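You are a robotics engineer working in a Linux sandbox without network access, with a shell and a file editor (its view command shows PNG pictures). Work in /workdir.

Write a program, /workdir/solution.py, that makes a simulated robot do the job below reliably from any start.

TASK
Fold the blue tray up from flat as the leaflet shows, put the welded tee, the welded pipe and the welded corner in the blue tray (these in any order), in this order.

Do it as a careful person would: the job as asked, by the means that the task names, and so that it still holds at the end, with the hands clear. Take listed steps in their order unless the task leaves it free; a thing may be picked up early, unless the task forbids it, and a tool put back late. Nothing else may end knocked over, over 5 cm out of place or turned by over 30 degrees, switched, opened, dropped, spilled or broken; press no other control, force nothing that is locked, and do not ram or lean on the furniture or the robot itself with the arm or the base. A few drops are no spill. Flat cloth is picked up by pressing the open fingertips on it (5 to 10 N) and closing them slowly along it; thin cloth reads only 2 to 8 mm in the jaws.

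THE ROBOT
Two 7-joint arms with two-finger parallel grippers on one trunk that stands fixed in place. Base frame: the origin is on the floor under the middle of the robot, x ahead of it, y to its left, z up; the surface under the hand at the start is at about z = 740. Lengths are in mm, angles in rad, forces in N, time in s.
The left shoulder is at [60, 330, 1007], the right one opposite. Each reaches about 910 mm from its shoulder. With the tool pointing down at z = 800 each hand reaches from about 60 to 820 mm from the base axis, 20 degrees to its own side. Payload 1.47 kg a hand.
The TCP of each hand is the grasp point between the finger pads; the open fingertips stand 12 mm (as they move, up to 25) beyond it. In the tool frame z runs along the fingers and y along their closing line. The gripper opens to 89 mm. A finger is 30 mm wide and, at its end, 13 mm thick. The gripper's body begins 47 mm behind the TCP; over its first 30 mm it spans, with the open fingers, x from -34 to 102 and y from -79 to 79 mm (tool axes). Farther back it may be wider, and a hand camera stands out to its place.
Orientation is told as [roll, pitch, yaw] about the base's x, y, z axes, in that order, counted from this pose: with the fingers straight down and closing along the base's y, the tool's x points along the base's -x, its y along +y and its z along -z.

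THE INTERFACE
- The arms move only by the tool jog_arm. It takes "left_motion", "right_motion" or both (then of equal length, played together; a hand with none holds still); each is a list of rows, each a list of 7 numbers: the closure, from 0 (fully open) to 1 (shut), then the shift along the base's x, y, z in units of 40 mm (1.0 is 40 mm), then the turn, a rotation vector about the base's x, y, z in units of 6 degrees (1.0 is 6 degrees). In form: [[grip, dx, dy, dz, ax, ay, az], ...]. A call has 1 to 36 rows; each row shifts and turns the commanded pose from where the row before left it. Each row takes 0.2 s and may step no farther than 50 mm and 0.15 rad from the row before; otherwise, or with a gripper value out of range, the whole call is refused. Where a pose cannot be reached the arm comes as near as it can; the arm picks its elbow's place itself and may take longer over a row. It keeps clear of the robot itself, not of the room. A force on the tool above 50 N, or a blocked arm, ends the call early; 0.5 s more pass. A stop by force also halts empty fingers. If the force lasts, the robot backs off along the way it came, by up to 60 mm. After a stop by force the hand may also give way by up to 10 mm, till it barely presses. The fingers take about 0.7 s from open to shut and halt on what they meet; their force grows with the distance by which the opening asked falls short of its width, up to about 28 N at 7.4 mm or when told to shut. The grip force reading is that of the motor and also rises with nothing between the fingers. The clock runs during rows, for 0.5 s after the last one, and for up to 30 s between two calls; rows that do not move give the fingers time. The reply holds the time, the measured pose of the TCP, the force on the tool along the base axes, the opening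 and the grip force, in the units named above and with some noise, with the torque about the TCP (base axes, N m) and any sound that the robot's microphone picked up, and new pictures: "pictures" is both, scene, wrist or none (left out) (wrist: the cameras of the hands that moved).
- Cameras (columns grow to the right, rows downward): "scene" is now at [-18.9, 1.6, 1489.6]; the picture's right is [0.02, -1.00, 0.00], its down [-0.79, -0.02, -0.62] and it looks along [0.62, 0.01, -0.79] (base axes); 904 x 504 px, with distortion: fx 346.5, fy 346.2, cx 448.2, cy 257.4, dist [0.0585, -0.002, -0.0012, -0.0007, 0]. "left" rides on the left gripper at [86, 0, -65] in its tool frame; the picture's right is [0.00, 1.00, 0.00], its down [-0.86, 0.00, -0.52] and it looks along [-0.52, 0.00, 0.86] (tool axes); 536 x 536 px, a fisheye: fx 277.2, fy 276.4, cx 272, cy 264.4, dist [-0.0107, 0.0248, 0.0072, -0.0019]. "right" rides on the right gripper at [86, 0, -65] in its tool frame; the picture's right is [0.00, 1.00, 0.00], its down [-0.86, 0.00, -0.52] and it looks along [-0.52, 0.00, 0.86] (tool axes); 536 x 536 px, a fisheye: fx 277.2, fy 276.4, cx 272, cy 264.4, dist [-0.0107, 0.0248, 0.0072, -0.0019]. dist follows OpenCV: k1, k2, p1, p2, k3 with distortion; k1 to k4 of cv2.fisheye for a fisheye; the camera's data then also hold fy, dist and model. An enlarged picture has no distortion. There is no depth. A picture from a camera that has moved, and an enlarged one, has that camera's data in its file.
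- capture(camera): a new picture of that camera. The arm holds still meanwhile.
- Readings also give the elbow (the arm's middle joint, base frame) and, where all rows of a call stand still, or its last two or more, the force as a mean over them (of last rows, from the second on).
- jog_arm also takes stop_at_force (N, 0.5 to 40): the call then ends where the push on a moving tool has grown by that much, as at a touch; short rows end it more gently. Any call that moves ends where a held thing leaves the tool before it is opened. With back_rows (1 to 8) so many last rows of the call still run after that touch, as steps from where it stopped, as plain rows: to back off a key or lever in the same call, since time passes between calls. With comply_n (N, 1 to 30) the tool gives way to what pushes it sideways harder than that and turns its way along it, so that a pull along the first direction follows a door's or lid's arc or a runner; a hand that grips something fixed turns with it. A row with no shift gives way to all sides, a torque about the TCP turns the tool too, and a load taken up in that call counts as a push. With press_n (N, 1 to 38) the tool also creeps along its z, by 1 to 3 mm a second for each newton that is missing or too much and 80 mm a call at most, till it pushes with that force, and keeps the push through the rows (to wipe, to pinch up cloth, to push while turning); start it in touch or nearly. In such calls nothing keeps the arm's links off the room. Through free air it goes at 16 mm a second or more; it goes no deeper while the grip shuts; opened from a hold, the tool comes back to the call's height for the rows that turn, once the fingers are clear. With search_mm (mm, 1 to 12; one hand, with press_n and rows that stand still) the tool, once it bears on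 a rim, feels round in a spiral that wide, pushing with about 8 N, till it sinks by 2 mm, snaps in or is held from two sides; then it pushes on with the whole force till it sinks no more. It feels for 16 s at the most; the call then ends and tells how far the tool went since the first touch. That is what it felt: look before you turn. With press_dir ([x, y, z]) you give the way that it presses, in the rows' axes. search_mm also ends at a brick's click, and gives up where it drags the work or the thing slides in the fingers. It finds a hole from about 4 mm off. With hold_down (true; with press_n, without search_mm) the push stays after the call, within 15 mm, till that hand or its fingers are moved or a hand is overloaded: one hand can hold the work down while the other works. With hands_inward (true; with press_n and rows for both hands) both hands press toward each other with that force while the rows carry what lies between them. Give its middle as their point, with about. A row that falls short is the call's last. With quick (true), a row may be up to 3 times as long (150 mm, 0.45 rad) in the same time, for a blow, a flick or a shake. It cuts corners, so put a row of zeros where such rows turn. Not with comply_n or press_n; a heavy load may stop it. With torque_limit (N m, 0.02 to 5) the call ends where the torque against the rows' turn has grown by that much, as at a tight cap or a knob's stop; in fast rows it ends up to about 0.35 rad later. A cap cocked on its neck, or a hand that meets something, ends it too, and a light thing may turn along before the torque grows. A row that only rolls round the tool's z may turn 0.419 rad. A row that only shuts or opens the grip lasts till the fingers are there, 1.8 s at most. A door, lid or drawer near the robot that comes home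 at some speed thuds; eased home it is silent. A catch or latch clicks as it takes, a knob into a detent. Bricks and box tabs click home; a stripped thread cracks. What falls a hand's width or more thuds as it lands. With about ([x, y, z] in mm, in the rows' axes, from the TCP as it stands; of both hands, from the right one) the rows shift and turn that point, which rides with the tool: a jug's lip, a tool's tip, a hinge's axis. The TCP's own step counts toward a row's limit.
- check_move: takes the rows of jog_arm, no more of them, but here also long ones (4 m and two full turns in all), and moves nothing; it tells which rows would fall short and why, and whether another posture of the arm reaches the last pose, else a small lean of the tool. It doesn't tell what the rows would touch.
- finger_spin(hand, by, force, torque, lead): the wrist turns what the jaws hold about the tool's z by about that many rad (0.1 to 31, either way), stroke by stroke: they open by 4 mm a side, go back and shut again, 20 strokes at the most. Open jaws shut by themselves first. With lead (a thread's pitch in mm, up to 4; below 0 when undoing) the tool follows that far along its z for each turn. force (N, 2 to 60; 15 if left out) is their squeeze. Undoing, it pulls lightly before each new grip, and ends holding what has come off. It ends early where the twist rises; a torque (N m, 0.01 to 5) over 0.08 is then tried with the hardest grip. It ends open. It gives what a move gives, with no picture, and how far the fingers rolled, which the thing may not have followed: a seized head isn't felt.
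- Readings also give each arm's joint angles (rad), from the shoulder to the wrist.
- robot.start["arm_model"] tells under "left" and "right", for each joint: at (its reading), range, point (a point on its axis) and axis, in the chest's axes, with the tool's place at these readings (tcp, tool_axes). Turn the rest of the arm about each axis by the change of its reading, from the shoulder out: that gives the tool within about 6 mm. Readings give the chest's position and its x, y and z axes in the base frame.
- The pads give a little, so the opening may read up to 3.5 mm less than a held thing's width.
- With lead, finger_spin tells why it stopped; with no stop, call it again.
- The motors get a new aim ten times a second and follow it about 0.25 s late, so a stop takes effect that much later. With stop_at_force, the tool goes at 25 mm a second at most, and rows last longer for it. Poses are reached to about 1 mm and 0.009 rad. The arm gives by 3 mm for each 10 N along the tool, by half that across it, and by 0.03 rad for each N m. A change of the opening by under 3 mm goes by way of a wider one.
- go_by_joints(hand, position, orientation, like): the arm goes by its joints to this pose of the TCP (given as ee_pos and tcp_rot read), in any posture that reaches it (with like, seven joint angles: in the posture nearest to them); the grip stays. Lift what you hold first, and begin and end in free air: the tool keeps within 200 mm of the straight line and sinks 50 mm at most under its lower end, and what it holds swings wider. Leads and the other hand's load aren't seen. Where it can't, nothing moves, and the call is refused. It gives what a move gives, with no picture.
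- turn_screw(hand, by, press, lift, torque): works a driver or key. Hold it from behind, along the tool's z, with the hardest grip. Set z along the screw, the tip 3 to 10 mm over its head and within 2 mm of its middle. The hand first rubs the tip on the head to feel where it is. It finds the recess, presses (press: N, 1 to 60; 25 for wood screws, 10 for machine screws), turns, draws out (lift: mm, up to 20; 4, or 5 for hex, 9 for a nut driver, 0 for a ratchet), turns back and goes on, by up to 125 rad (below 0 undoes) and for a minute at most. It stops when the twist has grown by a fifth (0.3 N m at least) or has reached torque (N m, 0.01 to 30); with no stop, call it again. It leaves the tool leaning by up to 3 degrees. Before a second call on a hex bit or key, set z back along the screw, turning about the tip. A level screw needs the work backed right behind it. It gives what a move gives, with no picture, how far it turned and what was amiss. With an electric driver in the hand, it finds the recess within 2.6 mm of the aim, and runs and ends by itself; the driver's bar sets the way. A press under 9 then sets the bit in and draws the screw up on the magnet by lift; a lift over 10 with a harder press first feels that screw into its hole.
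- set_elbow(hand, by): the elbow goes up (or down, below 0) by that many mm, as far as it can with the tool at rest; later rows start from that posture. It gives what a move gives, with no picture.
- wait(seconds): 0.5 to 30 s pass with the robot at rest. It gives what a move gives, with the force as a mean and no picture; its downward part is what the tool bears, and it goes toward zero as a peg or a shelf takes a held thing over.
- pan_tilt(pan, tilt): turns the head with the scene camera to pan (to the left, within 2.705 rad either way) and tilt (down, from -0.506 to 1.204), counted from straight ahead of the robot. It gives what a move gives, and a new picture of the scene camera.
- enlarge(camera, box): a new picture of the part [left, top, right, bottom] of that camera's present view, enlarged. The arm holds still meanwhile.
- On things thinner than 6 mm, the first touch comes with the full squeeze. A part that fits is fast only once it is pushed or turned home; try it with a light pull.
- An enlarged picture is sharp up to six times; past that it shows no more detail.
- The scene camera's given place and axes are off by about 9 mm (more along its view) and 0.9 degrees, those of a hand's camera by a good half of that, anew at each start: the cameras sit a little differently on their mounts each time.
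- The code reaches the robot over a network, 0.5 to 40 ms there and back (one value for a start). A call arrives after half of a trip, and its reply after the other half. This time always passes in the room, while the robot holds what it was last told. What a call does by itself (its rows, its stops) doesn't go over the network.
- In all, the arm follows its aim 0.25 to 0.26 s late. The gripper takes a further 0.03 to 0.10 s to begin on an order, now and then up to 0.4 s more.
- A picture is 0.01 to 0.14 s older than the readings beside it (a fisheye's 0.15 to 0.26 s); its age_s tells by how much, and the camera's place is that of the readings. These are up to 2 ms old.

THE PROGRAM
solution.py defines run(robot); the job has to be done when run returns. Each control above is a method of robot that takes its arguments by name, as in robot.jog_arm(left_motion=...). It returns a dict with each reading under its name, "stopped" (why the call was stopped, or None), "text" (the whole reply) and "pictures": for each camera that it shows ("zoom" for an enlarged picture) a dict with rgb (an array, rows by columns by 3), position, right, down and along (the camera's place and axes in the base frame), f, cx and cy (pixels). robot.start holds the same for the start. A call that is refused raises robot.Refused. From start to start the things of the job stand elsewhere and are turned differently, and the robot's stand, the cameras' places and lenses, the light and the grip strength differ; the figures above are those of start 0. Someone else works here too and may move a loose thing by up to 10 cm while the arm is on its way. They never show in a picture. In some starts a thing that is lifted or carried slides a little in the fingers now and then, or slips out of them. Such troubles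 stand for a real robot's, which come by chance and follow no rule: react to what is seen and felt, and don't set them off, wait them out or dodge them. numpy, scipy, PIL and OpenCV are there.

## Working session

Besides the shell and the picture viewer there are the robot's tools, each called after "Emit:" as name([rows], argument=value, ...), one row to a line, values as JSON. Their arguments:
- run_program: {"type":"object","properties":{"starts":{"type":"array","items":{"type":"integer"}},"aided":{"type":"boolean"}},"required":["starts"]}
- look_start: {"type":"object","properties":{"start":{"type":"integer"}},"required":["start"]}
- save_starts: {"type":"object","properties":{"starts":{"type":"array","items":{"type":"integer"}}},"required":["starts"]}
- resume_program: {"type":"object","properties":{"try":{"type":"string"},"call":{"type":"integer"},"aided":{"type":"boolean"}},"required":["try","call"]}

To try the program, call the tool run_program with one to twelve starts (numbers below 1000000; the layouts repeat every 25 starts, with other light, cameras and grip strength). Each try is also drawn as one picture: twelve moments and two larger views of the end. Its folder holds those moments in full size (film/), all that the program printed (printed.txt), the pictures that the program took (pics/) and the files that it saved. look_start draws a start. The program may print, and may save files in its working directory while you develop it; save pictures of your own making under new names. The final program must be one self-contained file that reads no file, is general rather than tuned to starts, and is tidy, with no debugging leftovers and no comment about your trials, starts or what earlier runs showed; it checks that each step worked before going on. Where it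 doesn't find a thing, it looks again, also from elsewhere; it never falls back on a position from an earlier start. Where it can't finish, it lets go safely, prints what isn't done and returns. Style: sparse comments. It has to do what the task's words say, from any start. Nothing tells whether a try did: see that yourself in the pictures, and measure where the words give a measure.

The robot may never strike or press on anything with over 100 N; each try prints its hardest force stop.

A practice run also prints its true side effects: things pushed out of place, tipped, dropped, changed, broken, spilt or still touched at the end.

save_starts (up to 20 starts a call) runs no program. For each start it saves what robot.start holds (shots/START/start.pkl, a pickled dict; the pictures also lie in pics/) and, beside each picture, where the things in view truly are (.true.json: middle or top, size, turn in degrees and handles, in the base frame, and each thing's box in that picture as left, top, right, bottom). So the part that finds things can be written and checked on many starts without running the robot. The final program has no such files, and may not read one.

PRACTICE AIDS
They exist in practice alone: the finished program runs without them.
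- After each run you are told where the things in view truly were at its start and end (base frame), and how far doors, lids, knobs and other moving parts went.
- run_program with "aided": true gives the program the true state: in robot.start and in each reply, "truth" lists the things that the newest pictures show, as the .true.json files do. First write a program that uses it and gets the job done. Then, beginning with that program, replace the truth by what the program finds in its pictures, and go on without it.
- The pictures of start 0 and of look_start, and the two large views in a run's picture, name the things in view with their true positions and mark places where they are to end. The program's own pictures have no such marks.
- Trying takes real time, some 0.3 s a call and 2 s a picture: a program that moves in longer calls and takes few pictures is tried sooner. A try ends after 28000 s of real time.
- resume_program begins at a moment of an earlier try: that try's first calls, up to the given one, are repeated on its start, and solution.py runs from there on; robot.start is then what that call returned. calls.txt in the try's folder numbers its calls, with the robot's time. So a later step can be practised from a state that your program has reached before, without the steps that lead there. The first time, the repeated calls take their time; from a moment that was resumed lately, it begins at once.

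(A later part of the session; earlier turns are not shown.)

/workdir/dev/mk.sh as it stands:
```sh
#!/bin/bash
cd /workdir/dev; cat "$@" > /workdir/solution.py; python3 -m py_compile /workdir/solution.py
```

```bash
cd /workdir; ls; ls src dev; wc -l src/*.py; cat src/dev.sh src/mk.sh
```

```text
__pycache__
dev
pics
runs
shots
solution.py
src
start0
dev:
arms.py
clear.py
e1.py
e10.py
e11.py
e12.py
e13.py
e14.py
e15.py
e16.py
e17.py
e18.py
e19.py
e2.py
e20.py
e21.py
e3.py
e4.py
e5.py
e6.py
e7.py
e8.py
e9.py
ends.py
kin.py
lib0.py
mk.sh
mont.py
pair.py
sol_063.py
sol_first_full.py
sol_fold_ok.py
steps.py
top.py

src:
a_base.py
b_tray.py
c_eyes.py
c_see.py
d_fold.py
dev.sh
e_parts.py
f_job.py
mk.sh
ortho.py
rec.py
resume.py
sub.py
t1.py
t2.py
t3.py
t_load.py
x_click.py
x_close.py
x_fold.py
x_job.py
x_run.py
x_survey.py
y_truth.py
z_dbg.py
  239 src/a_base.py
  160 src/b_tray.py
   84 src/c_eyes.py
  267 src/c_see.py
  319 src/d_fold.py
   83 src/e_parts.py
  185 src/f_job.py
   14 src/ortho.py
   15 src/rec.py
    3 src/resume.py
    2 src/sub.py
   18 src/t1.py
   11 src/t2.py
   11 src/t3.py
   13 src/t_load.py
   18 src/x_click.py
    7 src/x_close.py
   50 src/x_fold.py
   78 src/x_job.py
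   25 src/x_run.py
   34 src/x_survey.py
   15 src/y_truth.py
   47 src/z_dbg.py
 1698 total
#!/bin/bash
cd /workdir/src; ./mk.sh a_base.py b_tray.py c_see.py c_eyes.py d_fold.py e_parts.py f_job.py z_dbg.py y_truth.py x_job.py x_run.py
#!/bin/bash
cd /workdir/src; cat "$@" > /workdir/solution.py; python3 -m py_compile /workdir/solution.py
```

```bash
cd /workdir/src; cat a_base.py
```

```text
"""Folds the blue tray from its flat blank and puts the three welded parts in it."""
import copy
from collections import Counter
from functools import partial

import cv2
import numpy as np
from scipy.ndimage import map_coordinates
from scipy.optimize import least_squares
from scipy.spatial.transform import Rotation

HANDS = ('left', 'right')
OTHER = {'left': 'right', 'right': 'left'}
SIDE = {'left': 1, 'right': -1}
DOWN = np.diag([-1.0, 1.0, -1.0])
UP = np.array([0.0, 0.0, 1.0])
STILL = [(None, None, None)]
OPENING = 89.0
TABLE = 740.0
POSTURE = [-1.6, 0.6, 1.6, 2.1, -0.5, 1.2, -2.4]
HAND_BODY = [[(-8, 8), (-81, 81), (-100, -36)], [(-38, 38), (-50, 50), (-260, -47)], [(68, 104), (-16, 16), (-104, -60)],
             [(25, 70), (-6, 6), (-130, -90)], [(-67, -30), (-22, 22), (-145, -95)]]
JOINT_GIVE = np.array([0.5, 0.74, 1.66, 2.08, 5.5, 1.77, 0.0]) * 1e-6


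class Trouble(Exception):
    """A step went wrong; the hands have to be freed before anything else is tried."""


class GiveUp(Exception):
    """The job cannot be finished."""


def vec(*values):
    return np.array(values, float)


def sin(degrees):
    return np.sin(np.radians(degrees))


def cos(degrees):
    return np.cos(np.radians(degrees))


def turn(rotvec):
    return Rotation.from_rotvec(rotvec).as_matrix()


def rx(degrees):
    return turn([np.radians(degrees), 0, 0])


def ry(degrees):
    return turn([0, np.radians(degrees), 0])


def rz(degrees):
    return turn([0, 0, np.radians(degrees)])


def wrap(degrees, period=360):
    return (degrees + period / 2) % period - period / 2


def norm(v):
    return np.linalg.norm(v, axis=-1)


def closure(width):
    return float(np.clip(1 - width / OPENING, 0, 1))


def finger_length(grip):
    """How far the fingertips stand beyond the TCP."""
    return np.interp(grip, [0, 0.125, 0.25, 0.375, 0.5, 0.75, 1], [12.4, 16.3, 19.5, 22, 23.9, 25.3, 24.5])


def tip_at(point, rot, grip, finger=0):
    """The waypoint that puts one finger's inner tip edge (0: the middle between both) at a point."""
    return point - rot @ vec(0, finger * OPENING / 2 * (1 - grip), finger_length(grip)), rot, grip


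def shoulder(hand):
    return vec(60, 330 * SIDE[hand], TABLE)


def nearer_hand(place):
    return 'left' if place[1] > 0 else 'right'


def heading(way):
    return np.degrees(np.arctan2(way[1], way[0]))


def wrist_yaw(hand, place, line):
    """The yaw, within the wrist's range at that place, that makes the fingers close along a heading."""
    return wrap(line + 90 - (middle := heading(place - shoulder(hand)) + 100 * SIDE[hand]), 180) + middle


def clearance(pose, points):
    """How far a hand in that pose stays from the points, and all but its fingers from the table."""
    place, rot, grip = pose
    half = OPENING / 2 * (1 - grip)
    boxes = np.array([[(-15, 15), (-half - 13, half + 13), (-5, finger_length(grip))],
                      [(-12, 12), (-half - 30, half + 30), (-47, -5)], *HAND_BODY])
    local = ((points - place) @ rot)[:, None]
    gap = norm(np.maximum(np.maximum(boxes[..., 0] - local, local - boxes[..., 1]), 0)).min(initial=99)
    return min(gap, place[2] - TABLE + (boxes[2:] * rot[2][:, None]).min(axis=2).sum(axis=1).min())


class Arms:
    """Keeps the readings and the commanded poses, and turns waypoints (place, axes, closure) into rows."""

    def __init__(self, robot):
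        self.robot = robot
        self.state = dict(robot.start)
        self.aim = {h: self.pose(h) for h in HANDS}
        self.grip = {h: closure(self.width(h)) for h in HANDS}
        self.clicks = 0

    def call(self, control, **args):
        reply = getattr(self.robot, control)(**args)
        self.state.update(reply)
        self.clicks += sum(line.count('click') for line in reply['text'].split('\n') if line.startswith('heard'))
        return reply

    def pose(self, hand):
        rot = Rotation.from_euler('xyz', self.state[hand + '_tcp_rot']).as_matrix() @ DOWN
        return vec(*self.state[hand + '_ee_pos']), rot

    def force(self, hand):
        return vec(*self.state[hand + '_contact_force'])

    def width(self, hand):
        return self.state[hand + '_gripper_width']

    def joints(self, hand):
        """Point and axis of every joint, from the shoulder out, and the fingertip, in the chest's axes."""
        model = self.state['arm_model'][hand]
        rot, shift, joints = np.eye(3), np.zeros(3), []
        for point, axis, at, now in zip(model['point'], model['axis'], model['at'], self.state[hand + '_joint angles']):
            point, axis = rot @ point + shift, rot @ axis
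            joints.append((point, axis))
            step = turn(axis * (now - at))
            rot, shift = step @ rot, step @ (shift - point) + point
        along = rot @ model['tool_axes'][2]
        return joints, rot @ model['tcp'] + shift + 24 * along, along

    def give(self, hand, force):
        """How far the fingertip yields to a force on it."""
        joints, tip, along = self.joints(hand)
        jacobian = np.array([np.cross(axis, tip - point) for point, axis in joints]).T
        return (jacobian * JOINT_GIVE @ jacobian.T + 0.16 * np.outer(along, along) + 0.04 * np.eye(3)) @ force

    def rows(self, hand, way, step, swing):
        (place, rot), grip = self.aim[hand], self.grip[hand]
        rows = []
        for to_place, to_rot, to_grip in way:
            to_place = place if to_place is None else to_place
            to_rot = rot if to_rot is None else to_rot
            grip = grip if to_grip is None else to_grip
            shift, angle = to_place - place, Rotation.from_matrix(to_rot @ rot.T).as_rotvec()
            count = int(max(1, np.ceil(max(norm(shift) / step, norm(angle) / swing))))
            rows += [[float(v) for v in (grip, *shift / count / 40, *np.degrees(angle) / count / 6)]] * count
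            place, rot = to_place, to_rot
        return rows, (place, rot), grip

    def both(self, ways, step=40, swing=0.14, carrying=False):
        """Plays the hands' waypoints together. False if a carried thing left the fingers."""
        plans = {h: self.rows(h, way, step, swing) for h, way in ways.items()}
        count = max(len(rows) for rows, _, _ in plans.values())
        for hand, (rows, self.aim[hand], self.grip[hand]) in plans.items():
            rows += [[self.grip[hand], 0, 0, 0, 0, 0, 0]] * (count - len(rows))
        for first in range(0, count, 36):
            reply = self.call('jog_arm', **{h + '_motion': plan[0][first:first + 36] for h, plan in plans.items()})
            stopped = reply['stopped'] or ('out of reach' if 'out of reach' in reply['text'] else None)
            if not stopped:
                continue
            self.aim.update({h: self.pose(h) for h in plans})
            if 'left the tool' not in stopped:
                raise Trouble(stopped)
            if carrying:
                return False
            return self.both({h: [(*plan[1], plan[2])] for h, plan in plans.items()}, step, swing)
        return True

    def move(self, hand, *way, **how):
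        return self.both({hand: way}, **how)

    def feel(self, hand, place, force):
        """Goes toward a place till something is touched. Returns how far short of it the hand stopped."""
        rows, self.aim[hand], _ = self.rows(hand, [(place, None, None)], 5, 1)
        reply = self.call('jog_arm', stop_at_force=force, **{hand + '_motion': rows})
        if reply['stopped']:
            self.aim[hand] = self.pose(hand)
        return norm(self.aim[hand][0] - place)

    def reaches(self, hand, *way):
        rows = self.rows(hand, way, 150, 0.5)[0]
        return 'every row is in reach' in self.robot.check_move(**{hand + '_motion': rows})['text']

    def settle(self, *hands):
        """In free air: takes the poses that the hands really have as the commanded ones."""
        self.both({h: STILL * 2 for h in hands})
        self.aim.update({h: self.pose(h) for h in hands})

    def unwind(self, hand, place, rot):
        """Goes to a pose in free air by the joints, into the arm's usual posture."""
        angles = Rotation.from_matrix(rot @ DOWN).as_euler('xyz')
        self.call('go_by_joints', hand=hand, position=place.tolist(), orientation=angles.tolist(), like=POSTURE)
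        self.settle(hand)

    def rest(self, *hands):
        """Puts hands out to the sides, where their cameras look at the middle of the table."""
        for hand in hands:
            side, here = SIDE[hand], self.pose(hand)[0]
            place = vec(440, 460 * side, 1000)
            if norm(here - place) < 5:
                continue
            if here[2] < 1000:
                try:
                    self.move(hand, (vec(*here[:2], max(here[2], 900)), None, None), (vec(480, 300 * side, 980), None, 0))
                except Trouble:
                    pass
            self.unwind(hand, place, rx(-40 * side) @ rz(15 * side) @ DOWN)

    def withdraw(self):
        """Opens the fingers a little and takes both hands straight up, whatever they were doing."""
        for hand in HANDS:
            for _ in range(4):
                place, rot = self.aim[hand] = self.pose(hand)
                if place[2] > TABLE + 125:
                    break
                try:
                    self.move(hand, (None, None, closure(self.width(hand) + 14)), *STILL * 2)
                    self.move(hand, (vec(*place[:2], TABLE + 140), None, None), step=15)
                except Trouble:
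                    pass
```

```bash
cd /workdir/src; cat d_fold.py
```

```text
class Pair:
    """Both hands, shut, facing each other across the blank. The left one stands toward the yaw."""

    def __init__(self, arms, centre, yaw, mirrored):
        self.arms, self.mirrored = arms, mirrored
        self.floor = dict.fromkeys(HANDS, 0.0)
        self.bias = {h: np.zeros(2) for h in HANDS}
        self.put(centre, yaw)

    def put(self, centre, yaw):
        self.centre = centre
        self.out = {h: rz(yaw) @ vec(SIDE[h], 0, 0) for h in HANDS}
        self.axes = {'left': rz(yaw) @ DOWN, 'right': rz(yaw - 180 * self.mirrored) @ DOWN}

    def corner(self, hand):
        return vec(-15 * np.sign(self.axes[hand][:, 0] @ self.out[hand]), 0, 24.5)

    def pose(self, hand, x, z, push=0, lift=0, lean=1, roll=0):
        """The fingertips' inner edge x out from the centre and z up, bearing the forces push and lift."""
        out = self.out[hand]
        rot = turn(-out * np.radians(roll)) @ turn(np.cross(UP, out) * np.radians(lean)) @ self.axes[hand]
        place = self.centre + out * x + UP * (z + self.floor[hand]) - rot @ self.corner(hand)
        return place - self.arms.give(hand, out * push + UP * lift), rot, 1

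    def move(self, *way, **how):
        self.arms.both({h: [self.pose(h, *w) for w in way] for h in HANDS}, **how)

    def where(self, hand):
        place, rot = self.arms.pose(hand)
        offset = place + rot @ self.corner(hand) - self.centre
        return offset @ self.out[hand], offset[2] - self.floor[hand]

    def squeeze(self):
        return np.mean([self.arms.force(h) @ self.out[h] for h in HANDS])

    def land(self, x):
        """Sets the fingertips on the table; one beyond its edge stays a little below it."""
        for hand in HANDS:
            self.arms.move(hand, self.pose(hand, x, 130))
        self.move((x, 25))
        self.arms.settle(*HANDS)
        self.move((x, 8), step=20)
        depth = dict.fromkeys(HANDS, -0.5)
        for _ in range(3):
            self.arms.both({h: [self.pose(h, x, depth[h], lift=3)] * 4 for h in HANDS}, step=5)
            free = [h for h in HANDS if self.arms.force(h)[2] < 2]
            if not free:
                break
            for hand in free:
                depth[hand] -= 2
        for hand in HANDS:
            self.floor[hand] += 0 if hand in free else self.where(hand)[1]

    def track(self, x, z, push, lift=0):
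        """Moves both hands, then corrects their aims toward the squeeze and the height that were asked."""
        self.arms.both({h: [self.pose(h, x + self.bias[h][0], z + self.bias[h][1], push, lift)] * 3 for h in HANDS},
                       step=4)
        off_middle = (self.where('left')[0] - self.where('right')[0]) / 2
        for hand in HANDS:
            self.bias[hand][0] += np.clip(0.42 * (self.squeeze() - push) - 0.7 * off_middle * SIDE[hand], -3, 3)
            if z > 0:
                self.bias[hand][1] += np.clip(0.7 * (z - self.where(hand)[1]), -2, 2)


def carry(arms, tray, stations):
    """Slides the flat blank through (x, y, yaw) stations, squeezed between two opposite edges."""
    across = abs(tray.yaw) > 35
    edge, push = (WALL_EDGE, 15) if across else (FLAP_EDGE, 9)
    first = (tray.yaw + (0 if across else 90)) % 180
    offset = vec(0, 40 * across, 0)
    pair = Pair(arms, tray.centre + rz(first) @ offset, first, True)
    pair.land(edge + 14)
    pair.move((edge + 2, 0, 0, 1.5), step=4)
    for _ in range(3):
        pair.track(edge, 0, push, 2)
    for x, y, yaw in stations:
        if pair.squeeze() < push / 4:
            break
        now = first + yaw - tray.yaw
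        pair.put(vec(x, y, TABLE) + rz(now) @ offset, now)
        arms.both({h: [pair.pose(h, edge + pair.bias[h][0], 0, push, 2)] for h in HANDS}, step=6, swing=0.04)
        pair.track(edge, 0, push, 2)
    pair.move((edge + 10, 2), step=5)
    pair.move((edge + 10, 130))


def prise(pair, hinge, first_push, stages):
    """Squeezes two opposite edges and lifts them by friction till their creases yield."""
    edge = hinge + WALL
    pair.land(edge + 12)
    pair.move((edge + 2, 0, 0, 1.5), step=4)
    pair.track(edge, 0, first_push, 1.5)
    pair.track(edge, 7, first_push)
    for angle, push, lift in stages:
        pair.track(hinge + WALL * cos(angle), WALL * sin(angle) - angle / 15, push, lift)
    x, z = hinge + WALL * cos(angle), WALL * sin(angle)
    pair.move((x - 1, z - 4), (edge + 8, z - 6), (edge + 14, z), step=6)
    pair.move((edge + 14, 130))


def prise_walls(arms, tray, attempt):
    more = 4 * attempt
    prise(Pair(arms, tray.centre, tray.yaw, False), HALF_WIDTH, 12,
          ((7, 25 + more, 0), (14, 25 + more, 1), (22, 23 + more, 4), (31, 18 + more, 5)))


def prise_flaps(arms, tray, attempt):
    more = 2 * attempt
    prise(Pair(arms, tray.centre, tray.yaw + 90, True), FLAP_EDGE - WALL, 9,
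          ((7, 14 + more, 0), (14, 14 + more, 1), (24, 13 + more, 2), (35, 13 + more, 5), (47, 12 + more, 8)))


def raise_wall(arms, tray, hand):
    """Pushes a prised long wall far over, against its springing back; the other hand is a fence behind the tray."""
    pair = Pair(arms, tray.centre, tray.yaw, False)
    fence, opposite = OTHER[hand], tray.bend['wall', -SIDE[hand]]

    def at_edge(angle, push, drop):
        x = HALF_WIDTH + WALL * cos(angle) + 1.5 * sin(angle) - 0.65 * push
        return pair.pose(hand, x, WALL * sin(angle) - drop, push, 2, 1, np.clip((angle - 22) / 3, 0, 12))

    def on_face(angle, radius, push, lean, lift=0):
        return pair.pose(hand, 68 + radius * cos(angle) - 0.65 * push, 1.5 + radius * sin(angle), push, lift, lean, 12)

    if opposite > 70:
        x, z, lean, roll = HALF_WIDTH + 2.5, 2, 90 - min(opposite, 82), 12
    else:
        x, z, lean, roll = HALF_WIDTH + WALL * cos(opposite), max(1, WALL * sin(opposite) - 12), 1, 0
    arms.move(fence, pair.pose(fence, x + 20, 130, 0, 0, lean, roll))
    arms.move(hand, pair.pose(hand, WALL_EDGE + 12, 130))
    arms.both({fence: [pair.pose(fence, x + 20, 20, 0, 0, lean, roll)], hand: [pair.pose(hand, WALL_EDGE + 12, 20)]})
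    arms.settle(*HANDS)
    arms.both({fence: [pair.pose(fence, x + 12, z, 0, 0, lean, roll), pair.pose(fence, x, z, 0, 0, lean, roll)],
               hand: [pair.pose(hand, WALL_EDGE + 10, 2), at_edge(11, 0, 10)]}, step=6)
    arms.move(hand, *[at_edge(*stage) for stage in ((14, 9, 11), (22, 13, 12), (32, 11, 13), (44, 8, 14), (56, 6, 15),
                                                   (68, 5, 16), (80, 4, 16), (90, 4, 16))], step=4)
    arms.move(hand, *[on_face(a, 47, 4 * sin(a), 0.3 * (a - 90), -5 * cos(a)) for a in np.linspace(97, 140, 6)],
              *STILL * 2, step=4, swing=0.06)
    arms.call('wait', seconds=30)
    arms.move(hand, *[on_face(a, 50, 0, 10) for a in (120, 105, 90)], pair.pose(hand, 100, 45, 0, 0, 10, 12), step=8)
    arms.move(fence, pair.pose(fence, x + 25, z + 8, 0, 0, lean, roll), step=10)
    arms.both({h: [(arms.aim[h][0] + UP * 130, None, None)] for h in HANDS})


def press_down(arms, hand, waypoint, force):
    """Comes down onto a waypoint and leans on it."""
    place, rot, grip = waypoint
    arms.move(hand, (place + UP * 130, rot, grip), (place + UP * 12, None, None))
    arms.settle(hand)
    arms.move(hand, (place, rot, grip), (place - arms.give(hand, UP * force), None, None), *STILL * 3, step=4)
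    if arms.force(hand)[2] < force / 4:
        raise Trouble('nothing under the fingers')


def lift_off(arms, hand):
    arms.move(hand, (arms.pose(hand)[0] + UP * 3, None, None), step=4)
    arms.move(hand, (arms.aim[hand][0] + UP * 130, None, None))


def fold_ears(arms, tray, hand, sides):
    """Sweeps the ears of one end far inward while the other hand holds the floor."""
    end, rot = SIDE[hand], tray.rot @ rx(-12 * SIDE[hand]) @ DOWN

    def behind(side, angle, gap=0, lift=0):
        reach = 15 * abs(cos(angle)) + 8 * abs(sin(angle)) + 1.5 + gap
        x, y = HALF_WIDTH - 45 * sin(angle) + reach * cos(angle), EAR_HINGE + 45 * cos(angle) + reach * sin(angle)
        z = 25 + 55 * sin(min(angle, 90)) * cos(min(tray.bend['wall', side], 80))
        return tip_at(tray.at(side * x, end * y, z + lift), rot, 1)

    arms.move(hand, tip_at(tray.at(0, end * 170, 130), rot, 1))
    if tray.bend['outer', -end] > 80:
        hold_end(arms, tray, OTHER[hand])
    else:
        press_down(arms, OTHER[hand], tip_at(tray.at(0, -end * 90, CARD), tray.rot @ DOWN, 0.2), 16)
    arms.settle(hand)
    for side in sides:
        arms.move(hand, behind(side, 0, 24, 80), behind(side, 0, 24))
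        arms.move(hand, *[behind(side, a) for a in (*range(0, 91, 15), *np.linspace(102, 162, 6))], step=8)
        arms.call('wait', seconds=10)
        arms.move(hand, *[behind(side, a) for a in (140, 120, 100, 80, 60)], behind(side, 55, 5), step=10)
        arms.move(hand, behind(side, 55, 5, 80))
    let_go(arms, OTHER[hand])


def pin_floor(arms, tray, hand):
    end = SIDE[hand]
    rot = tray.rot @ rx(-24 * end) @ DOWN
    press_down(arms, hand, (tray.at(0, 30 * end, CARD) - rot @ vec(0, 8 * end, 24.5), rot, 1), 20)


def tuck_walls(arms, tray, hand, sides):
    """Pushes long walls that sag outward a little past upright."""
    end = SIDE[hand]
    rot = tray.rot @ rx(-10 * end) @ DOWN

    def beside(side, angle, z=48):
        return tip_at(tray.at(side * (83 + 60 * cos(angle)), 70 * end, z), rot, 1)

    pin_floor(arms, tray, OTHER[hand])
    for side in sides:
        arms.move(hand, beside(side, 50, 110), beside(side, 50))
        arms.move(hand, beside(side, 93), *STILL, step=6)
        arms.move(hand, beside(side, 75), step=2)
        arms.move(hand, beside(side, 60), beside(side, 60, 110))
    lift_off(arms, OTHER[hand])


def brace_ears(arms, tray, hand):
    """Bears down on both ears of one end, which holds the tray still and its long walls upright."""
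    end = SIDE[hand]
    rot = tray.rot @ rx(-8 * end) @ rz(90 * end) @ DOWN

    def astride(z, share, force=0):
        width = OPENING - share * max(0, sag[1] + sag[-1])
        place, _, grip = tip_at(tray.at((1 - share) * (sag[1] - sag[-1]) / 2, 106 * end, z), rot, closure(width))
        return place - arms.give(hand, UP * force), rot, grip

    sag = {s: WALL * sin(88 - tray.bend['wall', s]) for s in SIGNS}
    arms.move(hand, astride(140, 0), astride(80, 0))
    arms.settle(hand)
    arms.move(hand, astride(66, 0, 6), *STILL * 3, step=4)
    arms.move(hand, astride(65, 0.5, 11), *STILL * 2, astride(64, 1, 16), *STILL * 3, step=4)
    if arms.force(hand)[2] < 4:
        raise Trouble('no ears under the fingers')


def hold_end(arms, tray, hand):
    """Takes a finished end wall between the fingers and bears down on it."""
    end = SIDE[hand]
    place, rot = tray.at(0, 104.7 * end, 50), tray.rot @ DOWN
    arms.move(hand, (place + UP * 100, rot, closure(36)), (place + UP * 45, None, None))
    arms.settle(hand)
    arms.move(hand, (place, rot, None), (None, None, 1), *STILL * 4, step=15)
    if not 5 < arms.width(hand) < 14:
        raise Trouble('no end wall between the fingers')
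    arms.move(hand, (place - arms.give(hand, UP * 10), None, None), *STILL, step=4)


def let_go(arms, hand):
    if arms.width(hand) < 36:
        arms.move(hand, (None, None, closure(36)), *STILL * 3)
    lift_off(arms, hand)


def at_end(arms, tray, hand, u, z, width, lean, twist=35, push=0, lift=0):
    """The waypoint with the inner finger's corner u beyond the end's crease and z up."""
    end = SIDE[hand]
    rot = tray.rot @ rx(-end * lean) @ ry(-twist) @ DOWN
    place, _, grip = tip_at(tray.at(-2, end * (HALF_LENGTH + u), z), rot, closure(width), -end)
    return place - rot @ vec(15, 0, 0) - arms.give(hand, tray.rot @ vec(0, end * push, lift)), rot, grip


def pinch(arms, tray, hand, z, width):
    return at_end(arms, tray, hand, -3.3 - width / 2, z, width, 0)


def roll_end(arms, tray, hand):
    """One finger stands the outer wall up, the other rolls the inner wall over the ears and down till it clicks."""
    pose = partial(at_end, arms, tray, hand)

    def ray(angle):
        return vec(cos(angle), sin(angle))

    def on_inner(outer, inner, along):
        strip = outer + 0.29 * (inner - outer)
        return vec(0, 1.5) + OUTER * ray(outer) + STRIP * ray(strip) + along * ray(inner) + 1.5 * ray(inner - 90)

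    def shove(outer, inner, lean, width, twist=0, push=2):
        u, z = on_inner(outer, inner, INNER) - 13 * ray(max(inner, 90 - lean)) + 10 * ray(-lean)
        return pose(u, max(z, 1 + (width + 8) * sin(lean)), width, lean, twist, push)

    def span(inner, along, lean, lift, slack=0):
        u, z = on_inner(89, inner, along)
        return pose(u, z, (2.5 - u) / cos(lean) + slack, lean, lift=lift)

    arms.move(hand, pose(155, 140, 10, 0, 0), pose(155, 20, 10, 0, 0))
    arms.settle(hand)
    arms.move(hand, pose(153, 1, 10, 0, 0), shove(0, 12, 0, 10), shove(0, 20, 0, 10, 0, 5), shove(0, 30, 0, 10, 0, 5),
              shove(0, 42, 0, 10, 0, 4), shove(0, 55, 5, 10), shove(0, 66, 15, 10), shove(2, 70, 32, 10), step=6, swing=0.08)
    arms.move(hand, shove(10, 78, 32, 25, 6), shove(20, 90, 30, 45, 12), shove(35, 106, 28, 62, 20),
              shove(50, 122, 28, 62, 28), shove(65, 139, 28, 62, 35), shove(78, 152, 30, 62, 35, 1),
              span(165, 38, 30, 1, 10), *STILL * 2, step=6, swing=0.08)
    for stage in ((180, 36, 30, 2, 2), (192, 33, 27, 3), (205, 30, 22, 3), (220, 26, 15, 2), (235, 22, 8, 1),
                  (250, 19, 3, 0), (260, 17, 0, 0)):
        arms.move(hand, span(*stage), *STILL * 2, step=3, swing=0.04)
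        if norm(arms.force(hand)) > 25:
            break
    else:
        press_home(arms, tray, hand)
    leave_end(arms, hand)


def press_home(arms, tray, hand):
    """Slides the fingers down the end wall till the palm presses the tabs in; they ease as the load grows."""
    width, clicks = 7, arms.clicks
    arms.move(hand, pinch(arms, tray, hand, 52, width), *STILL * 3, step=2)
    for z in (44, 34, 24, 18, *np.arange(15, -18, -2.5)):
        arms.move(hand, pinch(arms, tray, hand, z, width), *STILL * 2, step=2)
        load, home = arms.force(hand)[2], arms.clicks >= clicks + 2
        if load > (32 if home else 39):
            break
        if z < 15 and not home:
            width = max(width, 13.5 if load > 28 else 10.2 if load > 19 else 0)


def leave_end(arms, hand):
    arms.move(hand, (None, None, min(0.8, arms.grip[hand])), *STILL * 3)
    arms.move(hand, (arms.aim[hand][0] + UP * 20, None, None), (None, None, min(0.5, arms.grip[hand])), *STILL * 3, step=10)
    arms.move(hand, (arms.aim[hand][0] + UP * 120, None, None))


def press_again(arms, tray, hand):
    arms.move(hand, pinch(arms, tray, hand, 150, 30), pinch(arms, tray, hand, 80, 30))
    arms.settle(hand)
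    arms.move(hand, pinch(arms, tray, hand, 52, 30), step=8)
    press_home(arms, tray, hand)
    leave_end(arms, hand)
```

```bash
cd /workdir/src; cat b_tray.py e_parts.py f_job.py
```

```text
# The blank, in its own axes: x across the tray, y along it. Sides (x) and ends (y) are told by their sign.
HALF_WIDTH, HALF_LENGTH, CARD = 66.5, 108.0, 3.0
WALL, OUTER, STRIP, INNER = 63.0, 63.5, 7.0, 60.5
EAR_HINGE = 105.0
WALL_EDGE = HALF_WIDTH + WALL
FLAP_EDGE = HALF_LENGTH + OUTER + STRIP + INNER
SIGNS = (1, -1)
CREASES = ([('wall', s) for s in SIGNS] + [('ear', s, e) for s in SIGNS for e in SIGNS]
           + [(name, e) for name in ('outer', 'strip', 'inner') for e in SIGNS])


class Thing:
    """Something that lies on the table at x and y, turned by yaw degrees."""

    def __init__(self, x, y, yaw):
        self.centre, self.yaw, self.rot = vec(x, y, TABLE), yaw, rz(yaw)

    def at(self, x, y, z):
        return self.centre + self.rot @ vec(x, y, z)

    def local(self, points):
        return (points - self.centre) @ self.rot

    def moved(self, x, y, yaw):
        other = copy.copy(self)
        Thing.__init__(other, x, y, yaw)
        return other

    def shifted(self, shift):
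        return self.moved(*(vec(*self.centre[:2], self.yaw) + shift))


class Tray(Thing):
    """The blank, with how far each crease is bent, in degrees."""
    colour, radius = 'blue', 150

    def __init__(self, x, y, yaw, bend=None):
        super().__init__(x, y, yaw)
        self.bend = bend or dict.fromkeys(CREASES, 0.0)

    def flap(self, end):
        """The slope of the inner wall: 0 when flat, 270 when it hangs down inside."""
        return sum(self.bend[name, end] for name in ('outer', 'strip', 'inner'))

    def hidden(self):
        """The creases that are rolled into an end wall; only then does it stay upright."""
        return [c for c in CREASES if c[0] in ('ear', 'strip', 'inner') and self.bend['outer', c[-1]] > 80]

    def bent(self, bend):
        return Tray(*self.centre[:2], self.yaw, {**self.bend, **bend})

    def panels(self):
        """Each panel's origin and its axes: along its crease, away from it, and out of its inner face."""
        x, y, z = self.rot.T

        def hinged(origin, along, out, normal, angle):
            c, s = cos(angle), sin(angle)
            return origin, np.array([along, out * c + normal * s, normal * c - out * s])

        middle = self.centre + z * CARD / 2
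        frames = {('floor',): (middle, self.rot.T)}
        for s in SIGNS:
            origin, axes = frames['wall', s] = hinged(middle + s * HALF_WIDTH * x, y, s * x, z, self.bend['wall', s])
            for e in SIGNS:
                frames['ear', s, e] = hinged(origin + e * EAR_HINGE * y, axes[1], e * y, axes[2], self.bend['ear', s, e])
            origin, axes = middle, np.array([x, s * y, z])
            for name, length in (('outer', HALF_LENGTH), ('strip', OUTER), ('inner', STRIP)):
                origin, axes = frames[name, s] = hinged(origin + length * axes[1], *axes, self.bend[name, s])
        return frames

    def solids(self):
        return [origin + OUTLINES[name[0]] @ axes[:2] for name, (origin, axes) in self.panels().items()]

    def points(self):
        return np.vstack([origin + RIMS[name[0]][:, :2] @ axes[:2] for name, (origin, axes) in self.panels().items()])


def rim(corners, spacing=6):
    """Points along a polygon's sides, each with the way that its side runs."""
    corners = np.array(corners, float)
    points = []
    for start, stop in zip(corners, np.roll(corners, -1, axis=0)):
        count = int(norm(stop - start) / spacing)
        points += [[*(start + (stop - start) * (i + 0.5) / count), *(stop - start) / norm(stop - start)]
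                   for i in range(count)]
    return np.array(points)


def rectangle(x0, y0, x1, y1):
    return [(x0, y0), (x1, y0), (x1, y1), (x0, y1)]


OUTLINES = {'floor': rectangle(-HALF_WIDTH, -HALF_LENGTH, HALF_WIDTH, HALF_LENGTH),
            'wall': rectangle(-106.3, -1.5, 106.3, WALL),
            'ear': [(3.8, -1.5), (60.9, -1.5), (58.3, 37.5), (45, 62.2), (7.1, 62.2), (3.8, 58.1)],
            'outer': rectangle(-67.3, -1.5, 67.3, OUTER + 1.3),
            'strip': rectangle(-63.3, -1.5, 63.3, STRIP + 1.5),
            'inner': [(-63.3, 0), (63.3, 0), (60, INNER), (-60, INNER)]}
RIMS = {name: rim(corners) for name, corners in OUTLINES.items()}
RIMS['floor'] = np.vstack([rim(rectangle(35.5 * s - 14, 101.5 * e - 2.4, 35.5 * s + 14, 101.5 * e + 2.4)[::-1])
                           for s in SIGNS for e in SIGNS])


# Each part is a prism: its length, the convex pieces of its profile, and the rolls in which it can lie (None: on end).
PRISMS = {'tee': (56, [rectangle(-20, -18, 20, -12), rectangle(-3, -12, 3, 18)], (0, 119.5, None)),
          'pipe': (40, [[(16.2 * cos(a), 16.2 * sin(a)) for a in range(0, 360, 20)]], (None, 0)),
          'corner': (36, [rectangle(-20, -20, 20, -14), rectangle(-20, -14, -14, 20)], (None, 0, 225))}
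LEAVES = {'tee': [(0, 6, 0, 6)], 'corner': [(9, -17, 90, 6), (-17, 9, 0, 6)],
          'pipe': [(0, 0, yaw, 32) for yaw in range(0, 180, 30)]}


class Part(Thing):
    colour, radius = 'steel', 25

    def __init__(self, name, roll, x, y, yaw):
        super().__init__(x, y, yaw)
        self.name, self.roll = name, roll
        self.length, profile, rolls = PRISMS[name]
        self.usual = roll == rolls[0]
        lie = np.eye(3) if roll is None else rx(90) @ rz(roll)
        pieces = [np.array([(*corner, z) for corner in piece for z in (-self.length / 2, self.length / 2)]) @ lie.T
                  for piece in profile]
        low, high = np.vstack(pieces).min(axis=0), np.vstack(pieces).max(axis=0)
        self.pieces = [piece - ((low[0] + high[0]) / 2, 0, low[2]) for piece in pieces]
        self.height = high[2] - low[2]

    def solids(self):
        return [self.centre + piece @ self.rot.T for piece in self.pieces]

    def points(self):
        shares = np.linspace(0, 1, 5)[:, None, None, None]
        return np.vstack([(shares * s + (1 - shares) * s[:, None]).reshape(-1, 3) for s in self.solids()])

    def grasps(self):
        """Where the fingertips may close on it: the point between them, the heading of their line, the width."""
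        if self.roll is None:
            return [(self.at(x, y, self.height - 25), self.yaw + yaw, width) for x, y, yaw, width in LEAVES[self.name]]
        by_ends = self.at(0, 0, 4), self.yaw + 90, self.length
        if self.name == 'corner' and self.roll == 0:
            by_ends = self.at(-8, 0, 4), *by_ends[1:]
        if self.name == 'corner':
            return [by_ends]
        if self.name == 'pipe':
            return [(self.at(0, 0, 5), self.yaw, 32), by_ends]
        return [(self.at(0, 0, 13), self.yaw, 6), by_ends] if self.usual else [by_ends]


class Leaflet(Thing):
    """An easel, told by the middle of its foot. Its board leans back along its x."""
    HALF, DEPTH, SLOPE, LEAN = 210, 193, 297, 27

    def points(self):
        return np.array([self.at(up * sin(self.LEAN), y, up * cos(self.LEAN))
                         for up in np.linspace(0, self.SLOPE, 20) for y in np.linspace(-self.HALF, self.HALF, 29)])

    def solids(self):
        base = [self.at(self.DEPTH, s * self.HALF, 0) for s in SIGNS]
        return [np.vstack([self.points()[[0, 28, -29, -1]], base])]


class Grasp:
    """A way to hold a part: the point between the fingertips, the hand's yaw, and its lean about the closing line."""

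    def __init__(self, part, point, yaw, lean, width):
        self.part, self.yaw, self.lean, self.width = part, yaw, lean, width
        self.point = point + UP * 15 * abs(sin(lean))

    def pose(self, gap, lift=0, part=None):
        """The waypoint with the fingers a gap wider than the part, which may lie elsewhere."""
        part = part or self.part
        rot = rz(self.yaw + part.yaw - self.part.yaw) @ ry(self.lean) @ DOWN
        place = tip_at(part.at(*self.part.local(self.point)) + UP * lift, rot, closure(self.width))[0]
        return place, rot, 1 if gap is None else closure(self.width + gap)


def cloud(things):
    return np.vstack([thing.points() for thing in things])


def hover(arms, hand, place, height, things):
    """Brings a hand's camera over a place, or as near to that as it safely can."""
    way = (place - shoulder(hand)) * (1, 1, 0)
    rot = rz(heading(way) + 20 * SIDE[hand]) @ DOWN
    poses = [(shoulder(hand) + way / norm(way) * reach + UP * height, rot, 0)
             for reach in np.arange(min(norm(way), 620), 0, -20)]
    pose = next(pose for pose in poses if clearance(pose, cloud(things)) > 15)
    arms.move(hand, (pose[0] + UP * 50, rot, 0), pose, *STILL * 2)


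def plan_grasp(arms, hand, part, things):
    """The most upright grasp that the arm reaches and that leaves room round the hand."""
    points, options = cloud(things), []
    for point, line, width in part.grasps():
        yaw = wrist_yaw(hand, point, line)
        outward = cos(yaw - heading(point - shoulder(hand)))
        for lean in (0, 15, 30, 40):
            grasp = Grasp(part, point, yaw, -lean * np.sign(outward), width)
            room = min(clearance(grasp.pose(24, lift), points) for lift in (0, 25, 50, 90))
            options.append((lean + 0.15 * width - 5 * abs(outward) + 6 * max(0, 12 - room), grasp))
    for _, grasp in sorted(options, key=lambda option: option[0]):
        if arms.reaches(hand, grasp.pose(24, 90), grasp.pose(24)):
            return grasp
    raise Trouble(f'the {part.name} is out of reach')


def pick(arms, hand, grasp):
    arms.move(hand, grasp.pose(24, 90), grasp.pose(24, 45))
    arms.settle(hand)
    arms.move(hand, grasp.pose(24, 40))
    if arms.feel(hand, grasp.pose(24)[0], 6) > 6:
        raise Trouble(f'the fingers met something over the {grasp.part.name}')
    arms.move(hand, (None, None, closure(grasp.width + 6)), (None, None, 1), *STILL * 3)
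    if not grasp.width - 4.5 < arms.width(hand) < grasp.width + 8:
        raise Trouble(f'no {grasp.part.name} between the fingers')


def bring(arms, hand, grasp, goal, floor):
    """Lifts the held part over everything and sets it down gently as the goal shows it."""
    halfway = goal.moved(*(grasp.part.centre[:2] + goal.centre[:2]) / 2, (grasp.part.yaw + goal.yaw) / 2)
    ways = ([grasp.pose(None, 90)], [grasp.pose(None, 90, halfway), grasp.pose(None, 90, goal)],
            [grasp.pose(None, floor + 25, goal)])
    for way in ways:
        if not arms.move(hand, *way, step=20, swing=0.1, carrying=True) or arms.width(hand) < max(2, grasp.width - 8):
            raise Trouble(f'the {grasp.part.name} slipped out of the fingers')
    arms.feel(hand, grasp.pose(None, floor - 2, goal)[0], 3)
    arms.move(hand, (None, None, closure(grasp.width + 14)), *STILL * 2)
    arms.move(hand, (arms.aim[hand][0] + UP * 100, None, None), step=25)


def goal_in_tray(hand, grasp, tray, inside):
    """Where in the tray the held part goes: with most room for it and for the hand, the pipe nearest the middle."""
    def room(goal):
        gaps = [clearance(grasp.pose(14, CARD, goal), cloud([tray] + inside)),
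                *((HALF_WIDTH - 2, HALF_LENGTH - 8) - np.abs(tray.local(goal.points())[:, :2]).max(axis=0)),
                *(norm(goal.points()[::4, None] - other.points()[::4]).min() for other in inside)]
        return min(*gaps, 10) - 0.05 * abs(abs(tray.local(goal.centre)[1]) - 56 * (goal.name != 'pipe'))

    goals = [grasp.part.moved(*tray.at(x, y, 0)[:2],
                              grasp.part.yaw - grasp.yaw + wrist_yaw(hand, tray.at(x, y, 0), tray.yaw + line))
             for x in (0, -20, 20) for y in SIDE[hand] * vec(56, 28, 0, -28, -56) for line in (0, 90)]
    return max(goals, key=room)


# Half sizes of the rectangles round the blank that have to be free of parts while it is slid and while it is folded.
SLIDING_ROOM = ((170, 205), (105, 320), (210, 110))
FOLDING_ROOM = ((175, 205), (100, 370), (210, 110))


class Job:
    def __init__(self, robot):
        self.arms = Arms(robot)
        self.eyes = Eyes(self.arms)
        self.tray = self.table = None
        self.parts, self.inside = [], []
        self.locked = set()

    def look(self):
        self.arms.rest(*HANDS)
        self.tray = self.eyes.measure(self.tray)

    def survey(self):
        """Finds the table, the leaflet and the parts that are not in the tray."""
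        self.look()
        self.table = Table(self.eyes.wide())
        missing = [name for name in PRISMS if all(name != part.name for part in self.inside)]
        self.parts = self.eyes.find_parts(self.table, self.things(), missing)

    def things(self, *parts):
        return [self.tray, *parts] + ([self.table.leaflet] if self.table.leaflet else [])

    def attempt(self, step, *args):
        """Runs a step. If it goes wrong, the fingers let go and the hands rise."""
        try:
            step(*args)
            return True
        except Trouble as trouble:
            print(f'{step.__name__}: {trouble}')
            self.arms.withdraw()
            return False

    def stations(self):
        """The poses through which the blank slides to where both hands can work on it."""
        front = self.table.front(40)
        x = front + 170 if front < 345 else min(front + 110, max(500, front + 85))
        goal, now = vec(max(x, 470), 40, 0), vec(*self.tray.centre[:2], self.tray.yaw)
        count = int(max(abs(now[2]) / 12, norm(goal[:2] - now[:2]) / 40)) + 1
        return np.linspace(now, goal, count + 1)

    def in_the_way(self, place, stations, margin=0):
        rooms = [(station, SLIDING_ROOM) for station in stations] + [(stations[-1], FOLDING_ROOM)]
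        return any(np.all(np.abs(Thing(*station).local(place)[:2]) < vec(*half) + margin)
                   for station, halves in rooms for half in halves)

    def parking_place(self, hand, part, stations):
        """The nearest free place out of the blank's way, else one from where the other hand can take the part on."""
        others = cloud(self.things(*[p for p in self.parts if p.name != part.name]))
        places = [place for place in (vec(x, y, TABLE) for x in range(360, 720, 20) for y in range(-610, 611, 20))
                  if self.table.margin(place) > 55 and 330 < norm(place - shoulder(hand)) < 630
                  and norm((others - place)[:, :2]).min() > 65]
        places = ([place for place in places if not self.in_the_way(place, stations, 15)]
                  or [place for place in places if place[1] * SIDE[hand] < -25])
        if not places:
            raise Trouble(f'no room to put the {part.name} aside')
        place = min(places, key=lambda place: norm(place - part.centre))
        swing = heading(place - shoulder(hand)) - heading(part.centre - shoulder(hand))
        return part.moved(*place[:2], part.yaw + swing)

    def shift_part(self, part, stations=None):
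        """Puts a part in the tray, or aside if the blank has stations to pass or the part is too far off for that."""
        hand, others = nearer_hand(part.centre), [p for p in self.parts if p is not part]
        hover(self.arms, hand, part.centre, 130, self.things(*self.parts))
        views = [self.eyes.around(hand, [part.centre], 75, 0.8)]
        part = max(climb(part, views, (4, 2, 1, 0.5)), read_part([part.name], part.centre, views),
                   key=lambda p: likeness(p, views))
        if coverage(part, views) < 0.7:
            raise Trouble(f'the {part.name} is not where it was')
        grasp = plan_grasp(self.arms, hand, part, self.things(*others))
        aside = stations is not None or grasp.lean
        if aside:
            goal = self.parking_place(hand, part, self.stations()[-1:] if stations is None else stations)
        else:
            goal = goal_in_tray(hand, grasp, self.tray, self.inside)
        pick(self.arms, hand, grasp)
        bring(self.arms, hand, grasp, goal, 0 if aside else CARD)
        if not aside:
            self.inside.append(goal)

    def place_blank(self):
        for _ in range(12):
            self.survey()
            stations = self.stations()
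            blocking = [part for part in self.parts if self.in_the_way(part.centre, stations)]
            if blocking:
                self.attempt(self.shift_part, min(blocking, key=lambda part: part.centre[0]), stations)
            elif np.any(np.abs(stations[-1] - stations[0]) > (8, 20, 4)):
                self.attempt(carry, self.arms, self.tray, stations[1:])
                self.tray = self.tray.moved(*stations[-1])
            else:
                return
        raise GiveUp('the blank could not be slid to a place to fold it')

    def close_end(self, hand):
        arms, tray, end, other = self.arms, self.tray, SIDE[hand], OTHER[hand]
        (hold_end if -end in self.locked else brace_ears)(arms, tray, other)
        clicks = arms.clicks
        (press_again if tray.bend['outer', end] > 80 else roll_end)(arms, tray, hand)
        if arms.clicks > clicks:
            self.locked.add(end)
        let_go(arms, other)

    def next_fold(self, tried):
        """The step that the tray needs next, with its arguments, and the bends that it should leave."""
        bend, given = self.tray.bend, (self.arms, self.tray)
        self.locked = {end for end in self.locked if bend['outer', end] > 80}
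        ends = [((self.close_end, hand), {(name, end): 90 for name in ('outer', 'strip', 'inner')}, end)
                for hand, end in SIDE.items() if end not in self.locked]
        for step, expected, end in ends:
            if bend['outer', end] > 25:
                return step, expected
        if not self.locked:
            if min(bend['wall', s] for s in SIGNS) < 6:
                return (prise_walls, *given, tried[prise_walls]), {('wall', s): 11 for s in SIGNS}
            for hand, side in SIDE.items():
                if bend['wall', side] < 65:
                    return (raise_wall, *given, hand), {('wall', side): 82}
        for hand, end in SIDE.items():
            sides = [s for s in (-1, 1) if bend['ear', s, end] < (84 if tried[fold_ears] < 6 else 70)]
            if sides:
                return (fold_ears, *given, hand, sides), {('ear', s, end): 90 for s in sides}
        if not self.locked:
            if min(self.tray.flap(e) for e in SIGNS) < 7:
                return (prise_flaps, *given, tried[prise_flaps]), {('inner', e): 13 for e in SIGNS}
            if min(bend['wall', s] for s in SIGNS) < 79.5 and tried[tuck_walls] < 2:
                return (tuck_walls, *given, 'left', SIGNS), {('wall', s): 82 for s in SIGNS}
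        return ends[0][:2] if ends else (None, None)

    def fold(self):
        tried = Counter()
        while True:
            step, expected = self.next_fold(tried)
            if not step:
                return
            tried[step[0]] += 1
            if tried[step[0]] > 8:
                raise GiveUp(f'{step[0].__name__} failed again and again')
            if self.attempt(*step):
                self.tray = self.tray.bent(expected)
            self.look()

    def check_inside(self):
        """Looks down into the tray and notes which parts lie there."""
        hover(self.arms, 'left', self.tray.at(40, 0, 0), 190, self.things())
        view = self.eyes.around('left', self.tray.solids(), 10, 0.8)
        self.inside = read_contents(self.tray, view, self.inside)

    def fill(self):
        for _ in range(12):
            self.survey()
            if self.parts:
                if self.attempt(self.shift_part, min(self.parts, key=lambda part: part.centre[0])):
                    continue
            self.attempt(self.check_inside)
            if len(self.inside) == len(PRISMS):
                return
        raise GiveUp('not all parts were found and moved')

    def work(self):
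        self.arms.rest(*HANDS)
        self.eyes.turn_head(0, 0.9)
        self.tray = self.eyes.calibrate(self.eyes.search(Tray(0, 0, 0)))
        self.place_blank()
        self.tray = self.eyes.calibrate(self.tray)
        self.fold()
        self.fill()


def run(robot):
    job = Job(robot)
    try:
        job.work()
    except (GiveUp, Trouble, robot.Refused) as reason:
        job.arms.withdraw()
        left = ['folding the tray'] * (len(job.locked) < 2)
        left += [f'the {name}' for name in PRISMS if all(name != part.name for part in job.inside)]
        print(f'Not done: {", ".join(left)} ({reason}).')
    job.arms.rest(*HANDS)
```

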